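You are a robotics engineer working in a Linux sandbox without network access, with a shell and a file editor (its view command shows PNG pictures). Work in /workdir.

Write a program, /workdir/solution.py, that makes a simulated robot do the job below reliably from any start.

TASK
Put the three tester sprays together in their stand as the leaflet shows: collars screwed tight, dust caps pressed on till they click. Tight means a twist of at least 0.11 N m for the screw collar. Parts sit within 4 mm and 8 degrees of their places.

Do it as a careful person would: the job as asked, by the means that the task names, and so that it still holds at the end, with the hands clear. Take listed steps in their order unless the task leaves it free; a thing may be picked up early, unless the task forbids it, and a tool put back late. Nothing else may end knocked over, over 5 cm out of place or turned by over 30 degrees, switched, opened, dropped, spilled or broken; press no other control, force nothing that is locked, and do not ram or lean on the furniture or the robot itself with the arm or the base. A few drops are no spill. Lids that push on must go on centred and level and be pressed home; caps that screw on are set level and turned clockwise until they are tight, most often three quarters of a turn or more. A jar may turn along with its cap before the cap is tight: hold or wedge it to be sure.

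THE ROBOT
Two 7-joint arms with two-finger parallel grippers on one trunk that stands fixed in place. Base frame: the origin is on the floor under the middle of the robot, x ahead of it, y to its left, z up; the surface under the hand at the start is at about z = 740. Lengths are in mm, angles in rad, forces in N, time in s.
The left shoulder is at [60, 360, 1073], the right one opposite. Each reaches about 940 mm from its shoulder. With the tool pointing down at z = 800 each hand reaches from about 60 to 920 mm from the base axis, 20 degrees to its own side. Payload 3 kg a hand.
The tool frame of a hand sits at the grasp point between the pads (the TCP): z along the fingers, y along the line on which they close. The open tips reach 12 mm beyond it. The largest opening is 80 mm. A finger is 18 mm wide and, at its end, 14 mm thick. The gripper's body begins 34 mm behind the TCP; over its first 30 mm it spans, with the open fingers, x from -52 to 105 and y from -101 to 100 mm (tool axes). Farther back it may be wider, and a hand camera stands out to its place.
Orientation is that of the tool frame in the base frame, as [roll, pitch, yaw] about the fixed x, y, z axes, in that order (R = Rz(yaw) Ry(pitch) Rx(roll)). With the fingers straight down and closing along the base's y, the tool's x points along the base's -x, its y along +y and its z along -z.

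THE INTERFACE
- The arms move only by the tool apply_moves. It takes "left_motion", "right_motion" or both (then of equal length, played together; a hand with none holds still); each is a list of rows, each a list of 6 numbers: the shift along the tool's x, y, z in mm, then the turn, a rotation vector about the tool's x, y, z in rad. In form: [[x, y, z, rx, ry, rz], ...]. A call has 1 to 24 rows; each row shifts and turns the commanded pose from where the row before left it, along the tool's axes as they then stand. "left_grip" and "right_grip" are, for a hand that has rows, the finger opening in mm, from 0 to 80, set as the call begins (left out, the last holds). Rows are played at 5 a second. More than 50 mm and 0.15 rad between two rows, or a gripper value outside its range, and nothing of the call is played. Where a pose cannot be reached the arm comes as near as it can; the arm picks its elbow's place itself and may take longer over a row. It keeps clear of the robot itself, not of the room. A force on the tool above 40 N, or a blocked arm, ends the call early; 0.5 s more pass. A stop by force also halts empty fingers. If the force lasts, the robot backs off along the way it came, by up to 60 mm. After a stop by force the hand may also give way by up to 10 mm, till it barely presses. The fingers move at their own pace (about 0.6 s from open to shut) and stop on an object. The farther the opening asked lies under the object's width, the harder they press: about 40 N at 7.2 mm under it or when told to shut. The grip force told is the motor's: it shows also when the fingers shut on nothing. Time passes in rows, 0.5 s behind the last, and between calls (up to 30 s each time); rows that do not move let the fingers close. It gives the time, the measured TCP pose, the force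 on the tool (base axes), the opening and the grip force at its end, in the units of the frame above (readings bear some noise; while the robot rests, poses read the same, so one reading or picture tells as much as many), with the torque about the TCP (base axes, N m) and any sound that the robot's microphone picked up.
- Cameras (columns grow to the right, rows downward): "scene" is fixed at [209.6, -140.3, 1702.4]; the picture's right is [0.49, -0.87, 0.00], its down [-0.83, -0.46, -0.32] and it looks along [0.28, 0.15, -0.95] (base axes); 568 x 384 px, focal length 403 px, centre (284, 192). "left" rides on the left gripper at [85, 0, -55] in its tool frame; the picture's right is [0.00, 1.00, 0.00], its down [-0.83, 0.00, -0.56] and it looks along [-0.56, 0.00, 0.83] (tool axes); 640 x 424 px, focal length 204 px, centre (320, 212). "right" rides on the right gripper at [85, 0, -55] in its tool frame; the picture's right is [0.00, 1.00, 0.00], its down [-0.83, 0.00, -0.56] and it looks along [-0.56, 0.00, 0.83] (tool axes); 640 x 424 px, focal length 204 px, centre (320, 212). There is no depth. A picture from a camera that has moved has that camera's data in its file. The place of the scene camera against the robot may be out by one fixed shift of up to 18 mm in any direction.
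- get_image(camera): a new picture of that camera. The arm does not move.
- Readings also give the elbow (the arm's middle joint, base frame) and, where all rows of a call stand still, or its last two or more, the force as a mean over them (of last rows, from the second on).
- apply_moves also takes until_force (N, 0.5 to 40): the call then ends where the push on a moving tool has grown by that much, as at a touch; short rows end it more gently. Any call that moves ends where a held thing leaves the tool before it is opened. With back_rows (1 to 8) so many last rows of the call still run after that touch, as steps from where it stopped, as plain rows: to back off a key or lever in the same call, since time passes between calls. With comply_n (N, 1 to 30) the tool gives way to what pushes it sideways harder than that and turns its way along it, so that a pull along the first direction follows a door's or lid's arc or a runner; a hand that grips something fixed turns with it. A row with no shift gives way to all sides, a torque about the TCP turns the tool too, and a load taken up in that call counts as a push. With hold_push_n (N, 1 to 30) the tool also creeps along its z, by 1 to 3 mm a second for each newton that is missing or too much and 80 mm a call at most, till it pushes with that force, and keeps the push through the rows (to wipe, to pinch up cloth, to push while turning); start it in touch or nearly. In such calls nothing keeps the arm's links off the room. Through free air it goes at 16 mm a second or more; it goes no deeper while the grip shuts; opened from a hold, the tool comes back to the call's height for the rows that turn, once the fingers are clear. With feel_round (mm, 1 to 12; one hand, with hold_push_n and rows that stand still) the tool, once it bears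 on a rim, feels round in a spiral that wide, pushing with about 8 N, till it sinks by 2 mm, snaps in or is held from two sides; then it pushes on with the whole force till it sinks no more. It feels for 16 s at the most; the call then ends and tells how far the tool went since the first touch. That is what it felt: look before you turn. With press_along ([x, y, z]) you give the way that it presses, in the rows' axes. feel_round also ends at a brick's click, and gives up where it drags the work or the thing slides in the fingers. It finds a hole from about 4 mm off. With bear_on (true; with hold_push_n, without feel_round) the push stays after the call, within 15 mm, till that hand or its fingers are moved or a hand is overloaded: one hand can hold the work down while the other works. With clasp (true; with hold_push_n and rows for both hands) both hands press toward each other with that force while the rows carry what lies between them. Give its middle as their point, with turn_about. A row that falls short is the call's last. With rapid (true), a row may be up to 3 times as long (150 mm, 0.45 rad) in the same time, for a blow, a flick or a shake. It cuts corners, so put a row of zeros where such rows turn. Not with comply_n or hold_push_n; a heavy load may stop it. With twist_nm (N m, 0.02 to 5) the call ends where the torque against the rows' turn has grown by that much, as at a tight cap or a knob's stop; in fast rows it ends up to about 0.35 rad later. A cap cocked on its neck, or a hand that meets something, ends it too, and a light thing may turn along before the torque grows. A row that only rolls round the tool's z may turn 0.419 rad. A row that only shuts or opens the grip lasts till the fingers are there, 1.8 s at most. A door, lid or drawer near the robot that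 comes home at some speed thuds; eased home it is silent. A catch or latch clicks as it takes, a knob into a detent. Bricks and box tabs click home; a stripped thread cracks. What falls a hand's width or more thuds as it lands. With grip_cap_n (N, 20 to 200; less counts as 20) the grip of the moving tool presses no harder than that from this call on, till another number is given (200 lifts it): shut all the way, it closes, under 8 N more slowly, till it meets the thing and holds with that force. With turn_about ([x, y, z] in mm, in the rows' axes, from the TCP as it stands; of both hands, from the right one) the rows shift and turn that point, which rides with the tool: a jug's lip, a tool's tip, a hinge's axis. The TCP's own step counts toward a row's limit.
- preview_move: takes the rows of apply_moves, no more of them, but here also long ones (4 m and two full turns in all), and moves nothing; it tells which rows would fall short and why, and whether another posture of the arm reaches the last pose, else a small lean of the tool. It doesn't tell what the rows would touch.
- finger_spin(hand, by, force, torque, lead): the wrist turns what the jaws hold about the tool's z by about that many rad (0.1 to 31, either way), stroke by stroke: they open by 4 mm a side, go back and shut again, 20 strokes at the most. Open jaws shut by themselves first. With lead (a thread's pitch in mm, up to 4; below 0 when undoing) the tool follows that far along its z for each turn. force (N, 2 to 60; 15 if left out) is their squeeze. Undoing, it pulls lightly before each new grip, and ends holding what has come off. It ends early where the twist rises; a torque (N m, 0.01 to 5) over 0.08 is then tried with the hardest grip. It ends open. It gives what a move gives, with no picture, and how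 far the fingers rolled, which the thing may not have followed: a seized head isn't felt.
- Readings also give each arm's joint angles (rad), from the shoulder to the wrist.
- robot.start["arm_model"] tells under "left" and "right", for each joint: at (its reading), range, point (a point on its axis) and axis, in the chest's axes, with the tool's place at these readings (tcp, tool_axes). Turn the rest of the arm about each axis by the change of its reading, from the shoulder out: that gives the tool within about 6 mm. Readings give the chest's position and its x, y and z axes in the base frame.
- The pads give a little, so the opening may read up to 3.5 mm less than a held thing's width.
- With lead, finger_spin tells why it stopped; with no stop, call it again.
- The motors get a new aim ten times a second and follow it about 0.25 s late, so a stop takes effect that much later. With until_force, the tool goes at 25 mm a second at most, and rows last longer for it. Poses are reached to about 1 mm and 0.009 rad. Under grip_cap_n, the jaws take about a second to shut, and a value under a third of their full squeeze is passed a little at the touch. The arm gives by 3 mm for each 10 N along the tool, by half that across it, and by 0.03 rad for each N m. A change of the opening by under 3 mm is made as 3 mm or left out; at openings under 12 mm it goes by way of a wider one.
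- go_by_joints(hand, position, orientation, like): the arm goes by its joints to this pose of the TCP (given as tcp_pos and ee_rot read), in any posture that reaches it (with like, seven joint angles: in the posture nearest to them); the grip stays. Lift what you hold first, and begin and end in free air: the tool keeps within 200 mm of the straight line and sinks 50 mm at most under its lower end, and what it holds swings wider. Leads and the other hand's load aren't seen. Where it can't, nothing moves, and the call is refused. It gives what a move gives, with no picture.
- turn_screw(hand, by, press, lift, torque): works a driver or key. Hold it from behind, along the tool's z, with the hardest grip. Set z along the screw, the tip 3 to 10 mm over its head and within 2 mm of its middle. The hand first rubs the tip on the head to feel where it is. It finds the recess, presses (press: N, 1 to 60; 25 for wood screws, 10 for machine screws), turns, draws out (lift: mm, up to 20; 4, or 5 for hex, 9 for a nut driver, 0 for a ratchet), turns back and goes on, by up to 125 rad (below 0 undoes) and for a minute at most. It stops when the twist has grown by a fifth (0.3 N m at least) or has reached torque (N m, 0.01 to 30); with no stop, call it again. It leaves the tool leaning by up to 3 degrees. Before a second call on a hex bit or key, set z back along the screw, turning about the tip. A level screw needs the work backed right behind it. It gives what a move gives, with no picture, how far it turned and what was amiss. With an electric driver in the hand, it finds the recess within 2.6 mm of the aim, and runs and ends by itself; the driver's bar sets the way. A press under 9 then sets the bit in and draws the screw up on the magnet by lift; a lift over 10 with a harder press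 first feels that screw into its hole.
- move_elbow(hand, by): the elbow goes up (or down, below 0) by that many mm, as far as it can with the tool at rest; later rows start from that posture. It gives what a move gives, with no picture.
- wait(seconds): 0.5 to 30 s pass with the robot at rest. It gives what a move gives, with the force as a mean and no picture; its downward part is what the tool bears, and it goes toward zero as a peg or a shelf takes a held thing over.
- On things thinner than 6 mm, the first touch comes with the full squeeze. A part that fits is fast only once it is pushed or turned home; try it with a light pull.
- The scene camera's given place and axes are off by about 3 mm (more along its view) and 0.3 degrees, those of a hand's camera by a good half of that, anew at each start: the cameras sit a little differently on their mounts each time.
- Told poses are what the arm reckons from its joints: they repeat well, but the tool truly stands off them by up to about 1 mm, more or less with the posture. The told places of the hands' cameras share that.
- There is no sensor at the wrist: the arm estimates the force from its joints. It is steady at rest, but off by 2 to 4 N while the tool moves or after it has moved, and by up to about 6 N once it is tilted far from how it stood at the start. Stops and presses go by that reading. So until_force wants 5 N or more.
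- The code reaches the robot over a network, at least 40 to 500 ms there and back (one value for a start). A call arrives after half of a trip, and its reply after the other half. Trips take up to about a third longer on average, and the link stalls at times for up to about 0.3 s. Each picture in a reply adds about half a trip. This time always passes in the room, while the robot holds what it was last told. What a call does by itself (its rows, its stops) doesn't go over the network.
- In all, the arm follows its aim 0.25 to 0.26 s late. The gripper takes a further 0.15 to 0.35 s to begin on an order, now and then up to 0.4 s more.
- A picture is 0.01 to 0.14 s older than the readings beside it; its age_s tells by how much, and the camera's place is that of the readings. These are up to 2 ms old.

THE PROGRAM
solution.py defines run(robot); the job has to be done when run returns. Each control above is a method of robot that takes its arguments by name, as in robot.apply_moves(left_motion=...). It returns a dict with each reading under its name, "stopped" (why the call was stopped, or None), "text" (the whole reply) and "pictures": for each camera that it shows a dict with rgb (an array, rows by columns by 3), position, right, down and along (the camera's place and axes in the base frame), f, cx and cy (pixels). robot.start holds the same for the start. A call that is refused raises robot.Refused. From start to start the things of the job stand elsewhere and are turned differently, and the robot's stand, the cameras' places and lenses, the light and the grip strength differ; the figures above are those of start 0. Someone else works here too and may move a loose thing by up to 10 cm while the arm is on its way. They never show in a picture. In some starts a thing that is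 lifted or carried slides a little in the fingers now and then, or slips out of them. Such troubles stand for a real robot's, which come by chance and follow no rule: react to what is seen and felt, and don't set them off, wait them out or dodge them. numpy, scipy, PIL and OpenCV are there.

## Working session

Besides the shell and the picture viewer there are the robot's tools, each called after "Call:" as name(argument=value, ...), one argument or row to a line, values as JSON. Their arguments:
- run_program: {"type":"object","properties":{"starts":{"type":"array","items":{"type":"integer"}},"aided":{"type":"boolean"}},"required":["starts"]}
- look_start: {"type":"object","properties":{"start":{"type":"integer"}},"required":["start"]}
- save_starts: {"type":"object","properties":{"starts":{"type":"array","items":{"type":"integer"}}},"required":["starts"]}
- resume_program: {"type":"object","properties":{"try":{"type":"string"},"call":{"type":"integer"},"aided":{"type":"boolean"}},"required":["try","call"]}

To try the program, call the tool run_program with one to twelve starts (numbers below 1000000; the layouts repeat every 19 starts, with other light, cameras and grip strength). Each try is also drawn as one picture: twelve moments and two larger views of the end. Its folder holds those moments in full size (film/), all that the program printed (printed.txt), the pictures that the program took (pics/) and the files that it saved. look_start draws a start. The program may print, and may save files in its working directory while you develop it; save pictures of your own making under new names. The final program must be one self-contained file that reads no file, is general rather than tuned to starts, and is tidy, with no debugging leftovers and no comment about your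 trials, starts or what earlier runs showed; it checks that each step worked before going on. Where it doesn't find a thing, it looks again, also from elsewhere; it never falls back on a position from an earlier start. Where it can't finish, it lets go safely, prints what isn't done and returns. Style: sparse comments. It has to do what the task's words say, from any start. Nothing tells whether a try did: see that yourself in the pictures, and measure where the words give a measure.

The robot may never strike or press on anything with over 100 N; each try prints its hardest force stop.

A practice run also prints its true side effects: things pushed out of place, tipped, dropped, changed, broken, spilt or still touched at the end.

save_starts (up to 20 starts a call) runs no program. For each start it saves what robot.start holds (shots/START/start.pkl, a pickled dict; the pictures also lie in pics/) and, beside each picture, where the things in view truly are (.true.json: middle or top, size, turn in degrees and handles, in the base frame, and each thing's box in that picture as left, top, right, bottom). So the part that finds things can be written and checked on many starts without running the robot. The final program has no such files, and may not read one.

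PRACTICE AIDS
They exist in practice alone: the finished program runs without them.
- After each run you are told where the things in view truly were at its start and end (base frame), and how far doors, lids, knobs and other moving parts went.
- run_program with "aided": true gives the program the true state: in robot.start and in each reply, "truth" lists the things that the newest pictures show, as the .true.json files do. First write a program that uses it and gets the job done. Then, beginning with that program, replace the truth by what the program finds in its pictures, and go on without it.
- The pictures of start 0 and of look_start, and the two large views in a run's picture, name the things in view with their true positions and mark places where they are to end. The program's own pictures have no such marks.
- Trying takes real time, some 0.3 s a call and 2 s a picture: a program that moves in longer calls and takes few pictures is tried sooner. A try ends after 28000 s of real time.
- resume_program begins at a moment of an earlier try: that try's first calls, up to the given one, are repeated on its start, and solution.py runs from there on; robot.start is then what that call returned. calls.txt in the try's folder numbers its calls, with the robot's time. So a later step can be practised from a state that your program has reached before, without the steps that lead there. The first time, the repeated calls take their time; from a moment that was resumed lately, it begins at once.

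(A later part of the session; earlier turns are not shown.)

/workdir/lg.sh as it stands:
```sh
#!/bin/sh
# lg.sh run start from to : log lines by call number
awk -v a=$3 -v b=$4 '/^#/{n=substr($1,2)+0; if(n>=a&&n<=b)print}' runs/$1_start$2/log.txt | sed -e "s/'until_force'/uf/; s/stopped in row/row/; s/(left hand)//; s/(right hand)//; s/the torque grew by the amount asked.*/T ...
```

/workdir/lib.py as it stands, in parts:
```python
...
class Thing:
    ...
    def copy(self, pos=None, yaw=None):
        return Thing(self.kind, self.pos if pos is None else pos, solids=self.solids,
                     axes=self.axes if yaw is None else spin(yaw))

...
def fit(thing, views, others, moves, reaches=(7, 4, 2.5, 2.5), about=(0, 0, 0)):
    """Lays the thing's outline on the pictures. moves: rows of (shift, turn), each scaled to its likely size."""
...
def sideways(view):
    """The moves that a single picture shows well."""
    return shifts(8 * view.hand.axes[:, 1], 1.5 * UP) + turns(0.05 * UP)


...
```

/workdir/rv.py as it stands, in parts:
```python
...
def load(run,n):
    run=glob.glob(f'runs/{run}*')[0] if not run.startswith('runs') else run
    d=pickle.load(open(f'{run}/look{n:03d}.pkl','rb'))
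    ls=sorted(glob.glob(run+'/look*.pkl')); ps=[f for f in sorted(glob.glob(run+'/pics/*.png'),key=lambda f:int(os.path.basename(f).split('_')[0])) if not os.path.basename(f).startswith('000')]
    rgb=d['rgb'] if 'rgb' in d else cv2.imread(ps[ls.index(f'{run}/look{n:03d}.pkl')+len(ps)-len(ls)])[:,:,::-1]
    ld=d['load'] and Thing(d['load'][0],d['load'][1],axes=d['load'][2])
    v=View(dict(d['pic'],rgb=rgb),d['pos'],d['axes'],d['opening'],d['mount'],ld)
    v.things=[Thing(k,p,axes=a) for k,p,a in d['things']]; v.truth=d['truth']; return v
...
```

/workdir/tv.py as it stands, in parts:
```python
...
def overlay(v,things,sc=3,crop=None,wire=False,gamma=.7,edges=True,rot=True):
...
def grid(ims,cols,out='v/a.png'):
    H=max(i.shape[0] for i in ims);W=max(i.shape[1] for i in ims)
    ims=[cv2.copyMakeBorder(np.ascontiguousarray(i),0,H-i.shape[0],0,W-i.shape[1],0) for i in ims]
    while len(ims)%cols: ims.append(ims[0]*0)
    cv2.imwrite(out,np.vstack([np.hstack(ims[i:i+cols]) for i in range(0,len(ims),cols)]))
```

```bash
cd /workdir && export OMP_NUM_THREADS=1 && cat > t7.py <<'E'
from rv import *
ims=[]
for run,n in (('022_start8',391),('022_start10',398),('022_start30',359)):
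    v=load(run,n); s=[t for t in v.things if t.kind=='sign'][0]; t=s.copy(); m=fit(t,[v],[o for o in v.things if o is not s],sideways(v)); print(t.pos-s.pos,math.degrees(t.yaw-s.yaw),m,t.axes[2,2],s.axes[2,2])
    ims.append(overlay(v,[s],1))
for run,n in (('022_start19',72),('022_start19',172),('022_start8',116)):
    v=load(run,n); ims.append(overlay(v,[v.load],2,(160,0,480,212)))
grid(ims,3)
E
python3 t7.py; ./lg.sh 022 9 56 112 200 | grep -v presence | cut -c1-190
```

```text
[-1.29908081e+00  3.61667741e-03  2.60649725e+01] 0.1411826560552873 Match(points=100, share=0.8333333333333334, latest=0.8387096774193549, merit=np.float64(67.57043420017342)) 1.0000000000000002 1.0
[-1.95098044  0.03663235 27.43124798] 0.00991171808382107 Match(points=94, share=0.7833333333333333, latest=0.7903225806451613, merit=np.float64(56.62242927910099)) 0.9999999999999999 1.0
[-0.23639558 -1.11150788 -1.58076437] 0.23641798991591853 Match(points=19, share=0.6785714285714286, latest=0.71875, merit=np.float64(10.988625288329146)) 1.0 1.0
#56 129s   inhand collar n 84 sh 0.81 dfoot [0.4 0.0 -0.5] dpitch -0.0 before TRUE[-0.4 0.3 0.7] dya after TRUE[0.0 0.4 0.2] dyaw -48.1
#57 132s     l 12 {uf: 6} [508.7 -14.8 753.9] yaw -2.965 F [-1.8 -2.1 0.7] Mz 0.04 op 30.60 row 10 : TOUCH
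#58 134s     l 1 {'grip': 40.0} [508.7 -14.8 753.9] yaw -2.965 F [-1.9 -1.9 0.3] Mz 0.06 op 40.70 
#60 136s   locate collar 1 True n 111 sh 0.98 0.98 d [-0.1 0.5] -1.3 at [508.8 -14.3 740.0] TRUE[0.2 -0.7 0.0] dyaw -46.8
#60 136s PICK pump holder left cost 0 at [774. 235. 740.] yaw 1 pitch 0 to [775. 175. 740.] spot real 253
#61 140s     l 14 {'grip': 62.0} [773.6 236.0 944.2] yaw -1.731 F [-1.2 -0.2 0.3] Mz 0.14 op 61.60 
#62 140s   locate pump holder 1 True n 121 sh 0.71 0.71 d [-0.3 -0.4] -0.4 at [774.2 234.9 740.0] TRUE[-0.2 0.1 0.0] dyaw 0.6
#64 144s   locate pump holder 2 True n 195 sh 0.65 0.65 d [0.2 0.3] 0.3 at [774.3 235.2 740.0] TRUE[-0.3 -0.2 0.0] dyaw 0.3
#65 147s     l 9 {uf: 8} [773.8 235.5 857.9] yaw -3.135 F [0.0 0.3 1.8] Mz 0.14 op 61.60 row 9 : TOUCH
#65 147s TROUBLE in pick the hand touched something on its way down to the pump holder
#65 147s WITHDRAW  real 267
#67 149s     l 1 {'grip': 73.6} [773.8 235.7 857.9] yaw -3.136 F [0.3 -0.2 0.3] Mz 0.06 op 73.80 
#68 152s SURVEY  real 273
#69 155s     l 11 {'grip': 80.0} [400.3 170.5 1044.3] yaw -3.141 F [-1.6 -1.0 -0.5] Mz 0.04 op 79.60 
#71 158s     l 8 {'grip': 80.0} [660.2 170.2 1044.3] yaw -3.141 F [-2.0 -0.9 1.4] Mz -0.05 op 79.60 
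#73 161s     l 10 {'grip': 80.0} [559.8 0.2 1044.5] yaw 2.093 F [0.3 -0.4 1.1] Mz 0.11 op 79.60 
#76 169s     r 12 {'grip': 80.0} [399.8 -169.8 1044.8] yaw 3.138 F [-2.6 3.4 0.3] Mz 0.00 op 79.90 
#78 172s     r 8 {'grip': 80.0} [659.6 -170.3 1045.4] yaw 3.138 F [-1.5 1.4 1.4] Mz 0.03 op 79.90 
#80 175s     r 10 {'grip': 80.0} [559.3 0.4 1044.9] yaw -2.091 F [-2.1 2.1 -0.1] Mz -0.05 op 79.90 
#81 175s   locate purple 6 True n 732 sh 0.85 0.77 d [-0.2 0.1] 0.1 at [569.2 98.2 740.0] TRUE[-0.2 -0.2 0.0] dyaw 0.2
#81 175s   locate green 6 True n 616 sh 0.87 0.88 d [-0.1 0.2] 0.4 at [822.4 -1.4 740.0] TRUE[0.6 0.4 0.0] dyaw -0.5
#81 175s   locate orange 6 True n 447 sh 0.67 0.67 d [0.5 -0.1] 2.6 at [790.1 -175.4 740.0] TRUE[0.9 0.4 0.0] dyaw -0.5
#81 175s   locate pump holder 6 True n 678 sh 0.61 0.53 d [0.2 -0.7] -0.7 at [774.6 234.5 740.0] TRUE[-0.6 0.5 0.0] dyaw 1.0
#81 175s   locate stand 6 True n 4514 sh 0.87 0.85 d [-0.1 0.2] 0.0 at [698.1 8.2 740.0] TRUE[0.9 0.8 0.0] dyaw 0.1
#81 175s   locate sign 6 True n 618 sh 0.86 0.83 d [-0.3 0.3] 0.0 at [575.4 -44.6 750.0] TRUE[0.6 -0.4 0.0] dyaw -0.2
#81 175s   locate cap 6 True n 216 sh 0.98 1.00 d [-0.2 0.3] 0.0 at [546.6 228.4 740.0] TRUE[-0.6 -0.4 0.0] dyaw 20.0
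#81 175s   locate cap 6 True n 227 sh 0.92 1.00 d [-0.4 0.3] 0.0 at [554.2 -217.3 740.0] TRUE[0.8 0.3 0.0] dyaw -34.0
#81 175s   locate cap 6 True n 165 sh 0.91 0.96 d [-0.0 0.1] 0.0 at [479.8 -73.1 740.0] TRUE[1.2 1.1 0.0] dyaw -48.0
#81 175s   locate collar 6 True n 273 sh 0.85 0.87 d [-0.3 -0.0] 0.0 at [508.6 -14.8 740.0] TRUE[0.4 -0.2 0.0] dyaw -48.1
#81 175s   locate collar 6 True n 254 sh 0.85 0.65 d [-0.2 0.2] 0.0 at [646.9 235.6 740.0] TRUE[0.1 0.4 0.0] dyaw -71.0
#81 175s   locate collar 6 True n 293 sh 0.80 0.92 d [-1.7 0.7] 0.0 at [628.0 -194.4 740.0] TRUE[1.0 0.4 0.0] dyaw 86.1
#81 175s PICK pump holder left cost 2 at [775. 234. 740.] yaw 0 pitch 0 to [775. 175. 740.] spot real 304
#83 186s     l 15 {'grip': 62.0} [773.7 234.5 943.4] yaw -1.740 F [-0.3 -1.2 1.3] Mz 0.00 op 61.60 
#84 186s   locate pump holder 1 True n 120 sh 0.69 0.70 d [-0.8 0.5] -0.0 at [773.8 235.0 740.0] TRUE[0.2 0.0 0.0] dyaw 1.0
#86 190s   locate pump holder 2 True n 200 sh 0.66 0.72 d [0.6 0.3] 0.7 at [774.4 235.2 740.0] TRUE[-0.4 -0.2 0.0] dyaw 0.3
#87 193s     l 9 {uf: 8} [774.0 235.3 858.0] yaw -3.138 F [-1.0 -1.3 0.9] Mz 0.01 op 61.60 row 9 : TOUCH
#87 193s TROUBLE in pick the hand touched something on its way down to the pump holder
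#87 193s WITHDRAW  real 319
#89 196s     l 1 {'grip': 73.6} [773.9 235.3 858.0] yaw -3.138 F [-0.8 -1.5 0.7] Mz 0.05 op 73.80 
#90 199s SURVEY  real 324
#91 202s     l 11 {'grip': 80.0} [400.1 171.1 1043.4] yaw 3.138 F [-0.4 -1.0 0.2] Mz -0.01 op 79.60 
#93 204s     l 8 {'grip': 80.0} [659.8 170.2 1044.1] yaw 3.138 F [-1.4 -2.0 -1.0] Mz -0.04 op 79.60 
#95 208s     l 10 {'grip': 80.0} [559.2 0.5 1043.1] yaw 2.087 F [0.8 -1.7 -2.0] Mz -0.02 op 79.60 
#98 215s     r 12 {'grip': 80.0} [398.2 -169.6 1045.6] yaw -3.141 F [-1.0 1.4 0.5] Mz -0.06 op 79.90 
#100 218s     r 8 {'grip': 80.0} [658.1 -169.6 1046.0] yaw -3.141 F [-1.3 2.9 -1.2] Mz -0.07 op 79.90 
#102 221s     r 10 {'grip': 80.0} [559.5 0.6 1045.1] yaw -2.091 F [-0.4 1.7 1.2] Mz -0.06 op 79.90 
#103 221s   locate purple 6 True n 728 sh 0.85 0.73 d [0.1 -0.2] -0.2 at [569.3 98.1 740.0] TRUE[-0.3 -0.1 0.0] dyaw 0.4
#103 221s   locate green 6 True n 622 sh 0.87 0.91 d [-0.1 -0.1] 0.1 at [822.3 -1.5 740.0] TRUE[0.7 0.5 0.0] dyaw -0.6
#103 221s   locate orange 6 True n 432 sh 0.65 0.60 d [-0.2 0.2] -0.3 at [790.0 -175.2 740.0] TRUE[1.0 0.2 0.0] dyaw -0.2
#103 221s   locate pump holder 6 True n 656 sh 0.59 0.54 d [0.4 -0.6] -0.7 at [774.8 234.6 740.0] TRUE[-0.8 0.4 0.0] dyaw 1.0
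#103 221s   locate stand 6 True n 4515 sh 0.88 0.87 d [0.1 -0.1] -0.0 at [698.2 8.1 740.0] TRUE[0.8 0.9 0.0] dyaw 0.1
#103 221s   locate sign 6 True n 610 sh 0.85 0.82 d [0.1 -0.0] -0.0 at [575.5 -44.7 750.0] TRUE[0.5 -0.3 0.0] dyaw -0.2
#103 221s   locate cap 6 True n 220 sh 0.98 1.00 d [0.1 -0.1] 0.0 at [546.6 228.3 740.0] TRUE[-0.6 -0.3 0.0] dyaw 20.0
#103 221s   locate cap 6 True n 230 sh 0.93 1.00 d [0.2 0.0] 0.0 at [554.4 -217.3 740.0] TRUE[0.6 0.3 0.0] dyaw -34.0
#103 221s   locate cap 6 True n 161 sh 0.89 0.93 d [0.1 0.0] 0.0 at [479.9 -73.1 740.0] TRUE[1.1 1.1 0.0] dyaw -48.0
#103 221s   locate collar 6 True n 272 sh 0.83 0.80 d [0.2 -0.1] 0.0 at [508.7 -14.9 740.0] TRUE[0.3 -0.1 0.0] dyaw -48.1
#103 221s   locate collar 6 True n 260 sh 0.87 0.79 d [0.1 -0.2] 0.0 at [647.0 235.4 740.0] TRUE[-0.0 0.6 0.0] dyaw -71.0
#103 221s   locate collar 6 True n 290 sh 0.79 0.92 d [-0.0 0.1] 0.0 at [628.0 -194.3 740.0] TRUE[1.0 0.3 0.0] dyaw 86.1
#103 221s PICK pump holder left cost 2 at [775. 235. 740.] yaw -0 pitch 0 to [775. 175. 740.] spot real 351
#105 232s     l 15 {'grip': 62.0} [774.6 233.6 943.0] yaw -1.742 F [-0.9 -2.0 -1.0] Mz -0.03 op 61.60 
#106 232s   locate pump holder 1 True n 126 sh 0.73 0.74 d [-0.7 0.5] 0.3 at [774.1 235.1 740.0] TRUE[-0.1 -0.1 0.0] dyaw 0.7
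#108 236s   locate pump holder 2 True n 197 sh 0.65 0.64 d [0.2 -0.0] 0.4 at [774.4 235.1 740.0] TRUE[-0.4 -0.1 0.0] dyaw 0.3
#109 239s     l 9 {uf: 8} [774.9 234.5 857.8] yaw -3.135 F [-3.1 -0.3 7.3] Mz 0.03 op 61.60 
#110 241s     l 1 {'grip': 0.0} [774.5 235.3 858.0] yaw -3.133 F [-0.7 0.1 7.1] Mz 0.00 op 43.90 
#111 242s PLACE pump holder real 380
```

View /workdir/v/a.png

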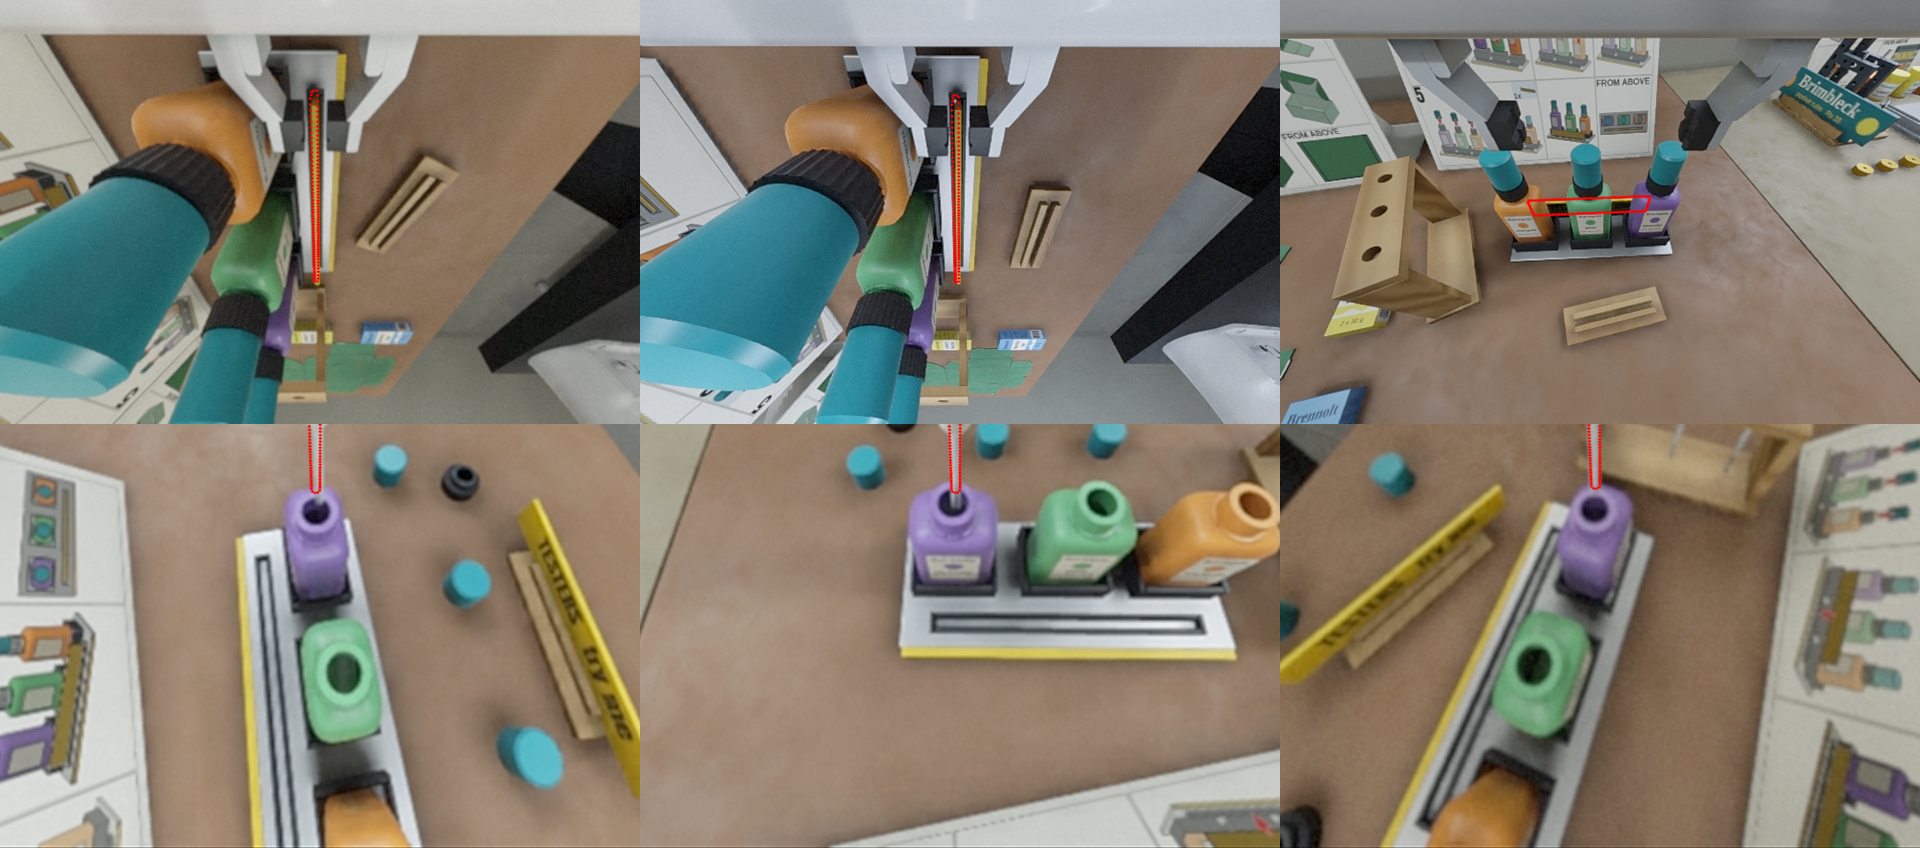

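```bash
cd /workdir && grep -E "locate stand" runs/022_start9/log.txt | awk '{print $1,$2,$5,$(NF-10),$(NF-9),$(NF-8),$(NF-7),$(NF-6),$(NF-5),$(NF-4),$(NF-3),$(NF-2)}' | tail -22; ./lg.sh 022 9 322 367 200 | grep -v presence | cut -c1-170
```

```text
#165 338s 2 at [698.2 6.7 740.0] TRUE[0.8 2.3 0.0] dyaw -0.0
#182 374s 1 at [698.4 9.2 740.0] TRUE[0.6 -0.2 0.0] dyaw 0.0
#184 378s 2 at [698.6 9.2 740.0] TRUE[0.4 -0.2 0.0] dyaw 0.0
#198 408s 1 at [698.9 10.0 740.0] TRUE[0.1 -1.0 0.0] dyaw -0.1
#200 412s 2 at [698.9 9.0 740.0] TRUE[0.1 0.0 0.0] dyaw -0.0
#214 442s 1 at [697.8 7.4 740.0] TRUE[1.2 1.6 0.0] dyaw -0.0
#216 446s 2 at [699.0 8.4 740.0] TRUE[0.0 0.6 0.0] dyaw 0.1
#230 477s 1 at [698.7 9.1 740.0] TRUE[0.3 -0.1 0.0] dyaw -0.0
#232 481s 2 at [698.7 8.8 740.0] TRUE[0.3 0.2 0.0] dyaw 0.0
#278 582s 1 at [698.9 9.2 740.0] TRUE[0.1 -0.2 0.0] dyaw -0.1
#280 586s 2 at [699.0 9.0 740.0] TRUE[0.0 -0.0 0.0] dyaw 0.0
#325 688s 1 at [698.4 6.3 740.0] TRUE[0.6 2.7 0.0] dyaw -0.3
#327 692s 2 at [698.2 7.5 740.0] TRUE[0.8 1.5 0.0] dyaw -0.2
#383 817s 6 at [698.1 7.8 740.0] TRUE[0.9 1.2 0.0] dyaw 0.1
#392 840s 1 at [698.5 9.1 740.0] TRUE[0.5 -0.1 0.0] dyaw -0.0
#394 844s 2 at [698.7 8.7 740.0] TRUE[0.3 0.3 0.0] dyaw 0.1
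#416 884s 1 at [698.8 9.1 740.0] TRUE[0.2 -0.1 0.0] dyaw -0.1
#418 888s 2 at [698.9 8.9 740.0] TRUE[0.1 0.1 0.0] dyaw 0.0
#489 993s 1 at [698.3 6.6 740.0] TRUE[0.7 2.4 0.0] dyaw -0.3
#491 997s 2 at [698.1 7.4 740.0] TRUE[0.9 1.6 0.0] dyaw -0.2
#507 1024s 1 at [699.9 7.3 740.0] TRUE[-0.9 1.7 0.0] dyaw 0.1
#509 1026s 2 at [699.9 7.3 740.0] TRUE[-0.9 1.7 0.0] dyaw 0.0
#322 682s     r 1 {'grip': 0.0} [629.7 -194.3 754.0] yaw -2.796 F [-1.0 2.5 -0.8] Mz 0.17 op 30.20 
#323 684s PLACE collar real 1202
#325 688s   inhand collar n 76 sh 0.78 dfoot [0.4 -0.0 0.5] dpitch 0.0 before TRUE[-0.5 1.7 0.2] dya after TRUE[-0.6 2.1 0.6] dyaw 85.7
#325 688s   locate stand 1 True n 362 sh 0.91 0.91 d [-0.6 -2.8] 0.3 at [698.4 6.3 740.0] TRUE[0.6 2.7 0.0] dyaw -0.3
#327 692s   inhand collar n 94 sh 0.96 dfoot [-0.1 0.0 0.1] dpitch -0.0 before TRUE[0.6 1.3 1.6] dyaw after TRUE[0.5 1.3 1.8] dyaw 85.4
#327 692s   locate stand 2 True n 1085 sh 0.81 0.79 d [-0.2 1.2] -0.1 at [698.2 7.5 740.0] TRUE[0.8 1.5 0.0] dyaw -0.2
#327 692s   locate orange 2 True n 93 sh 0.61 0.64 d [-0.1 0.0] 1.6 at [707.8 -71.2 750.0] TRUE[0.2 0.2 0.0] dyaw -0.3
#327 692s   locate pump 2 True n 115 sh 0.81 0.88 d [0.8 -0.6] 0.0 at [708.8 -72.1 760.0] TRUE[-0.8 1.1 0.0] dyaw -0.9
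#327 692s SINK  real 1223
#329 697s     r 10 {uf: 6} [709.9 -70.8 889.6] yaw -2.651 F [0.0 2.7 -0.4] Mz 0.13 op 30.20 
#329 697s SINK  real 1231
#332 702s     r 9 {uf: 6} [708.8 -70.6 877.3] yaw -2.651 F [-0.5 3.4 1.1] Mz 0.11 op 29.90 row 8 : TOUCH
#332 702s SCREW  real 1239
#333 705s     r 12 {'twist_nm': 0.3} [708.1 -71.9 877.4] yaw 2.088 F [-1.6 3.7 1.8] Mz 0.12 op 29.90 
#335 708s     r 1 {'grip': 44.0} [708.1 -71.8 876.9] yaw 2.079 F [-1.5 2.7 0.1] Mz 0.02 op 43.90 
#339 715s     r 1 {'grip': 0.0} [707.3 -71.8 877.0] yaw 0.653 F [-1.4 2.2 -0.3] Mz 0.08 op 31.00 
#340 720s     r 24 {'twist_nm': 0.3} [708.7 -71.1 875.9] yaw -2.714 F [-0.9 4.0 2.3] Mz -0.04 op 30.60 
#341 725s     r 11 {'twist_nm': 0.3} [707.9 -71.8 875.1] yaw 2.083 F [-1.4 1.8 3.2] Mz 0.08 op 30.60 
#343 728s     r 1 {'grip': 44.0} [707.6 -71.9 873.5] yaw 2.084 F [-1.9 1.7 0.9] Mz -0.02 op 43.60 
#346 734s     r 1 {'grip': 0.0} [707.5 -71.2 875.4] yaw 0.648 F [-0.5 1.3 1.2] Mz -0.06 op 31.00 
#347 741s     r 24 {'twist_nm': 0.3} [708.5 -70.4 874.2] yaw -2.718 F [-0.4 5.3 1.5] Mz 0.06 op 31.00 
#348 744s     r 11 {'twist_nm': 0.3} [708.7 -72.0 873.4] yaw 2.079 F [-0.3 3.7 2.2] Mz -0.05 op 31.00 
#350 746s     r 1 {'grip': 44.0} [707.9 -71.7 872.0] yaw 2.079 F [-2.2 2.2 1.1] Mz 0.11 op 44.30 
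#353 753s     r 1 {'grip': 0.0} [706.9 -71.3 873.0] yaw 0.648 F [-1.1 2.7 -2.4] Mz -0.11 op 30.60 
#354 761s     r 24 {'twist_nm': 0.3} [707.3 -69.7 872.3] yaw -0.897 F [-1.4 3.0 0.5] Mz 0.16 op 30.60 row 23 : TWIST
#356 765s     r 1 {'grip': 44.0} [707.7 -70.0 872.3] yaw -1.141 F [-1.7 1.9 1.2] Mz 0.07 op 43.60 
#359 770s     r 1 {'grip': 0.0} [707.3 -71.4 871.7] yaw 0.649 F [-2.1 1.8 -0.5] Mz -0.01 op 29.90 
#360 778s     r 24 {'twist_nm': 0.3} [707.5 -69.7 871.7] yaw -0.709 F [-1.3 3.1 -0.8] Mz 0.11 op 29.90 row 24 : TWIST
#362 781s     r 1 {'grip': 44.0} [707.3 -70.1 871.3] yaw -0.960 F [-0.7 1.2 -1.5] Mz 0.15 op 44.30 
#363 783s     r 1 {'grip': 0.0} [707.3 -70.1 871.3] yaw -0.960 F [-0.8 1.2 -1.4] Mz 0.14 op 30.60 
#365 786s     r 1 {'grip': 40.0} [707.4 -70.0 872.1] yaw -0.852 F [-1.0 2.1 0.1] Mz 0.03 op 40.30 
#367 787s   locate collar 1 False n 15 sh 0.29 0.35 d [0.0 0.0] 0.0 at [708.1 -70.8 857.0] TRUE[-0.1 0.8 0.0] dyaw 51.7
#367 787s TROUBLE in place the collar is not where it was set down
#367 787s WITHDRAW  real 1478
```

```bash
cd /workdir && python3 pecks.py 022 cap | cut -c1-200; python3 pecks.py 022 collar | cut -c1-200; sed -n 20,40p pecks.py
```

```text
10 #280  l yaw  -31 n 2   err -1.3 -0.4 | fit d  0.4 -0.6 | won -1.4  1.1 | z 903 896
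10 #306  l yaw  -41 n 3   err -0.7  0.0 | fit d  0.7  1.4 | won -1.1  0.2 | z 903 903 897
10 #335  r yaw   19 n 8   err  1.1 -0.2 | fit d -0.3 -0.8 | won  1.6 -0.4 | z 902 902 902
16 #283  l yaw  -17 n 1   err -0.1  0.7 | fit d -1.3  0.1 | won  0.0  0.0 | z 896
16 #300  l yaw  -17 n 1   err  0.1  0.1 | fit d -0.0 -0.2 | won  0.0  0.0 | z 897
16 #318  r yaw   33 n 2   err -1.3 -0.1 | fit d  1.1  0.1 | won -1.0 -0.2 | z 903 897
19 #459  l yaw  -33 n 1   err -1.2  0.4 | fit d -0.6  0.6 | won  0.0  0.0 | z 896
19 #480  l yaw  -33 n 1   err -0.6  0.7 | fit d  0.7  0.7 | won  0.0  0.0 | z 896
19 #502  l yaw  -23 n 1   err -0.5 -0.8 | fit d  0.4 -1.2 | won  0.0  0.0 | z 896
23 #263  r yaw   25 n 1   err  0.2  0.2 | fit d  0.0  0.3 | won  0.0  0.0 | z 896
23 #284  r yaw   25 n 1   err  0.5 -0.3 | fit d  0.5  1.1 | won  0.0  0.0 | z 896
23 #305  r yaw   14 n 1   err -0.3 -0.4 | fit d  0.3 -0.8 | won  0.0  0.0 | z 896
24 #327  l yaw  -34 n 1   err  0.5  0.1 | fit d -0.6  0.7 | won  0.0  0.0 | z 897
24 #349  r yaw   36 n 1   err -0.7 -0.8 | fit d  1.2 -0.2 | won  0.0  0.0 | z 896
24 #371  l yaw  -35 n 1   err  0.8 -0.4 | fit d -0.2 -0.5 | won  0.0  0.0 | z 897
26 #311  l yaw  -18 n 9   err  0.7 -0.9 | fit d -0.2  0.0 | won  1.1  0.4 | z 903 903 903
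26 #363  l yaw  -28 n 1   err  0.8  0.4 | fit d -1.1  0.4 | won  0.0  0.0 | z 896
26 #384  l yaw  -28 n 1   err  1.2  0.6 | fit d -2.4 -0.4 | won  0.0  0.0 | z 896
29 #248  l yaw  -32 n 1   err  0.9 -0.1 | fit d -0.5 -0.7 | won  0.0  0.0 | z 897
29 #269  l yaw  -32 n 1   err  0.5 -0.4 | fit d -0.4 -0.1 | won  0.0  0.0 | z 896
29 #287  r yaw   18 n 2   err  2.0 -0.2 | fit d -0.9 -0.0 | won  1.8  0.3 | z 904 898
30 #258  l yaw  -29 n 1   err -0.5 -0.2 | fit d -1.3 -0.3 | won  0.0  0.0 | z 896
30 #279  l yaw  -19 n 1   err  0.3  0.1 | fit d -0.1 -0.6 | won  0.0  0.0 | z 896
30 #299  l yaw  -19 n 2   err  0.4  0.7 | fit d -0.7  0.8 | won  0.7  0.8 | z 902 896
 8 #312  r yaw   29 n 1   err -0.1 -0.8 | fit d  1.9  1.8 | won  0.0  0.0 | z 897
 8 #333  r yaw   20 n 3   err  0.4  0.2 | fit d -0.9 -0.3 | won  0.3  0.3 | z 917 904 897
 8 #362  r yaw   20 n 1   err  0.7 -1.3 | fit d -1.2  0.1 | won  0.0  0.0 | z 897
 9 #390  l yaw  -22 n 2   err  0.9  0.2 | fit d -1.7  1.3 | won  1.2 -0.0 | z 904 897
 9 #414  l yaw  -32 n 14   err  0.8  0.8 | fit d -0.4 -0.1 | won  2.1 -0.1 | z 902 902 903
 9 #487  r yaw   28 n 1   err -0.6  0.2 | fit d  0.3  0.4 | won  0.0  0.0 | z 895
10 #126  l yaw  -31 n 4   err -0.2 -0.0 | fit d  0.2 -0.2 | won -0.8 -0.2 | z 888 881 881
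10 #179  l yaw  -31 n 2   err -0.5 -0.3 | fit d -0.2  0.1 | won -0.4 -0.6 | z 889 877
10 #221  l yaw  -42 n 4   err -0.7  0.2 | fit d -0.1  0.1 | won  0.2 -0.8 | z 888 882 882
16 #153  l yaw  -27 n 2   err  0.2  0.0 | fit d -0.8 -0.1 | won  1.5  0.1 | z 890 878
16 #197  l yaw  -27 n 2   err -0.1 -0.7 | fit d -0.2 -0.8 | won  0.1  0.0 | z 890 878
16 #234  l yaw  -27 n 3   err  0.3 -0.5 | fit d -0.3 -0.5 | won -0.8 -0.1 | z 889 883 878
19 #328  l yaw  -43 n 2   err -1.0  0.3 | fit d -0.1 -0.9 | won  3.1 -0.1 | z 889 877
19 #372  l yaw  -32 n 2   err -0.3  0.6 | fit d -0.1  1.3 | won -0.9 -1.4 | z 890 878
19 #416  l yaw  -33 n 2   err -0.7  0.2 | fit d  0.0  0.7 | won -0.7 -1.4 | z 889 876
23 #123  l yaw  -45 n 3   err -0.0  0.1 | fit d -0.3 -0.0 | won  0.4 -0.1 | z 890 881 877
23 #174  r yaw   25 n 2   err -0.3 -0.5 | fit d  1.3  0.8 | won -1.1 -2.0 | z 890 877
23 #216  r yaw   15 n 2   err  0.2 -0.4 | fit d  1.0 -0.2 | won -0.1 -0.4 | z 890 877
24 #125  l yaw  -35 n 5   err  0.4  0.1 | fit d -0.1 -0.4 | won  0.7  1.1 | z 889 881 882
24 #188  l yaw  -34 n 11   err  0.2  0.5 | fit d -0.3 -0.6 | won -1.1  0.2 | z 890 881 883
24 #279  l yaw  -44 n 2   err  0.8  0.2 | fit d -0.1 -0.3 | won  1.0  1.4 | z 890 878
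26 #154  l yaw  -28 n 2   err  0.8  0.3 | fit d -0.1 -0.9 | won -0.1 -0.0 | z 890 877
26 #205  l yaw  -28 n 2   err  0.6 -0.1 | fit d -0.9 -0.4 | won  0.3  0.6 | z 890 877
26 #250  l yaw  -28 n 6   err  1.0 -0.5 | fit d  0.3 -0.1 | won  2.1  0.2 | z 889 881 881
29 #119  l yaw  -31 n 2   err  0.6 -0.2 | fit d -0.9  0.1 | won  0.2  0.5 | z 890 878
29 #160  l yaw  -31 n 2   err  0.6 -0.4 | fit d -0.4  0.7 | won  1.7  0.3 | z 889 877
29 #205  l yaw  -41 n 2   err  0.3 -0.4 | fit d -1.3 -0.2 | won -0.4  1.1 | z 890 877
30 #133  l yaw  -39 n 2   err  0.3  0.1 | fit d  0.1 -0.2 | won  1.6  0.4 | z 889 877
30 #172  l yaw  -39 n 2   err  0.3 -0.2 | fit d -0.3 -0.3 | won  1.1  1.2 | z 889 877
30 #215  l yaw  -39 n 2   err  0.9  0.6 | fit d -0.2 -0.7 | won  2.5 -0.7 | z 889 877
 8 #163  l yaw  -30 n 2   err -0.4  0.0 | fit d  0.6 -0.6 | won  1.0  0.3 | z 889 877
 8 #208  l yaw  -30 n 2   err -0.1 -1.1 | fit d -2.0 -1.3 | won  1.4  1.6 | z 888 877
 8 #247  r yaw   30 n 7   err -0.5 -0.1 | fit d  0.7 -1.0 | won  1.2 -0.2 | z 890 881 884
 9 #228  l yaw  -32 n 2   err  1.0  0.1 | fit d -1.0 -0.4 | won  1.5  0.7 | z 888 876
 9 #276  l yaw  -32 n 2   err  0.8  0.5 | fit d -0.2  0.1 | won -0.2 -0.7 | z 890 877
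 9 #323  r yaw   28 n 2   err -1.2  0.4 | fit d  0.4 -0.9 | won -0.9  0.7 | z 890 877
            ihT=v(ih,'after TRUE')
            e=v(loc,'TRUE')-ihT if loc else np.zeros(3); d=v(loc,' d ') if loc else np.zeros(2)
            print(f.split('/')[1][9:].rjust(2),l.split()[0].ljust(5),side,'yaw%5.0f'%math.degrees((yaw+math.pi)%(2*math.pi)-math.pi),'n',len(P),'X' if 'TROUBLE' in m else ' ','err',fm(e),'| fit d',fm(d),'| won',fm(pos[-1]-pos[0]),'| z',' '.join('%.0f'%p[2] for p in pos[:3]))
```

```bash
cd /workdir && ls && wc -l src/* && cat build.sh && cat ed.py && cat lg.sh
```

```text
ba.py
bak
base_explore.py
build.sh
cal.py
cs.py
data.py
det.py
drops.py
ed.py
ex2.py
exp.py
exp_drop.py
exp_head.py
lay.py
layouts.txt
lg.sh
lib.py
log.txt
mk_worlds.py
mont.py
mounts.pkl
moved.py
o1
o2
ortho.py
ov.py
ov2.py
padmounts.pkl
pecks.py
pics
pl.py
pl2.py
pl3.py
pl4.py
r2.py
r3.py
r4.py
res.py
runs
rv.py
shots
show.py
slides.py
solution.py
src
st.py
start0
sv.py
t1.py
t2.py
t3.py
t4.py
t5.py
t6.py
t7.py
top.py
tv.py
v
worlds.pkl
  175 src/a_geometry.py
  236 src/b_vision.py
  188 src/c_search.py
  197 src/d_arm.py
  332 src/e_plan.py
  601 src/f_job.py
  122 src/z_dev.py
 1851 total
#!/bin/sh
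cd /workdir; cat src/[a-y]_*.py > lib.py
if [ "$1" = final ]; then cp lib.py solution.py; else cat lib.py src/z_dev.py > solution.py; fi
def sub(path, old, new, n=1):
    path='src/'+{'A':'a_geometry','V':'b_vision','S':'c_search','R':'d_arm','P':'e_plan','J':'f_job','Z':'z_dev'}[path]+'.py'
    s=open(path).read(); assert s.count(old)>=1, (path, old[:70]); open(path,'w').write(s.replace(old,new,n))
def between(path, start, end, new):
    path='src/'+{'A':'a_geometry','V':'b_vision','S':'c_search','R':'d_arm','P':'e_plan','J':'f_job','Z':'z_dev'}[path]+'.py'
    s=open(path).read(); a=s.index(start); b=s.index(end,a) if end else len(s); open(path,'w').write(s[:a]+new+s[b:])
#!/bin/sh
# lg.sh run start from to : log lines by call number
awk -v a=$3 -v b=$4 '/^#/{n=substr($1,2)+0; if(n>=a&&n<=b)print}' runs/$1_start$2/log.txt | sed -e "s/'until_force'/uf/; s/stopped in row/row/; s/(left hand)//; s/(right hand)//; s/the torque grew by the amount asked.*/TWIST/; s/ tilt 0$//" | cut -c1-${5:-175}
```

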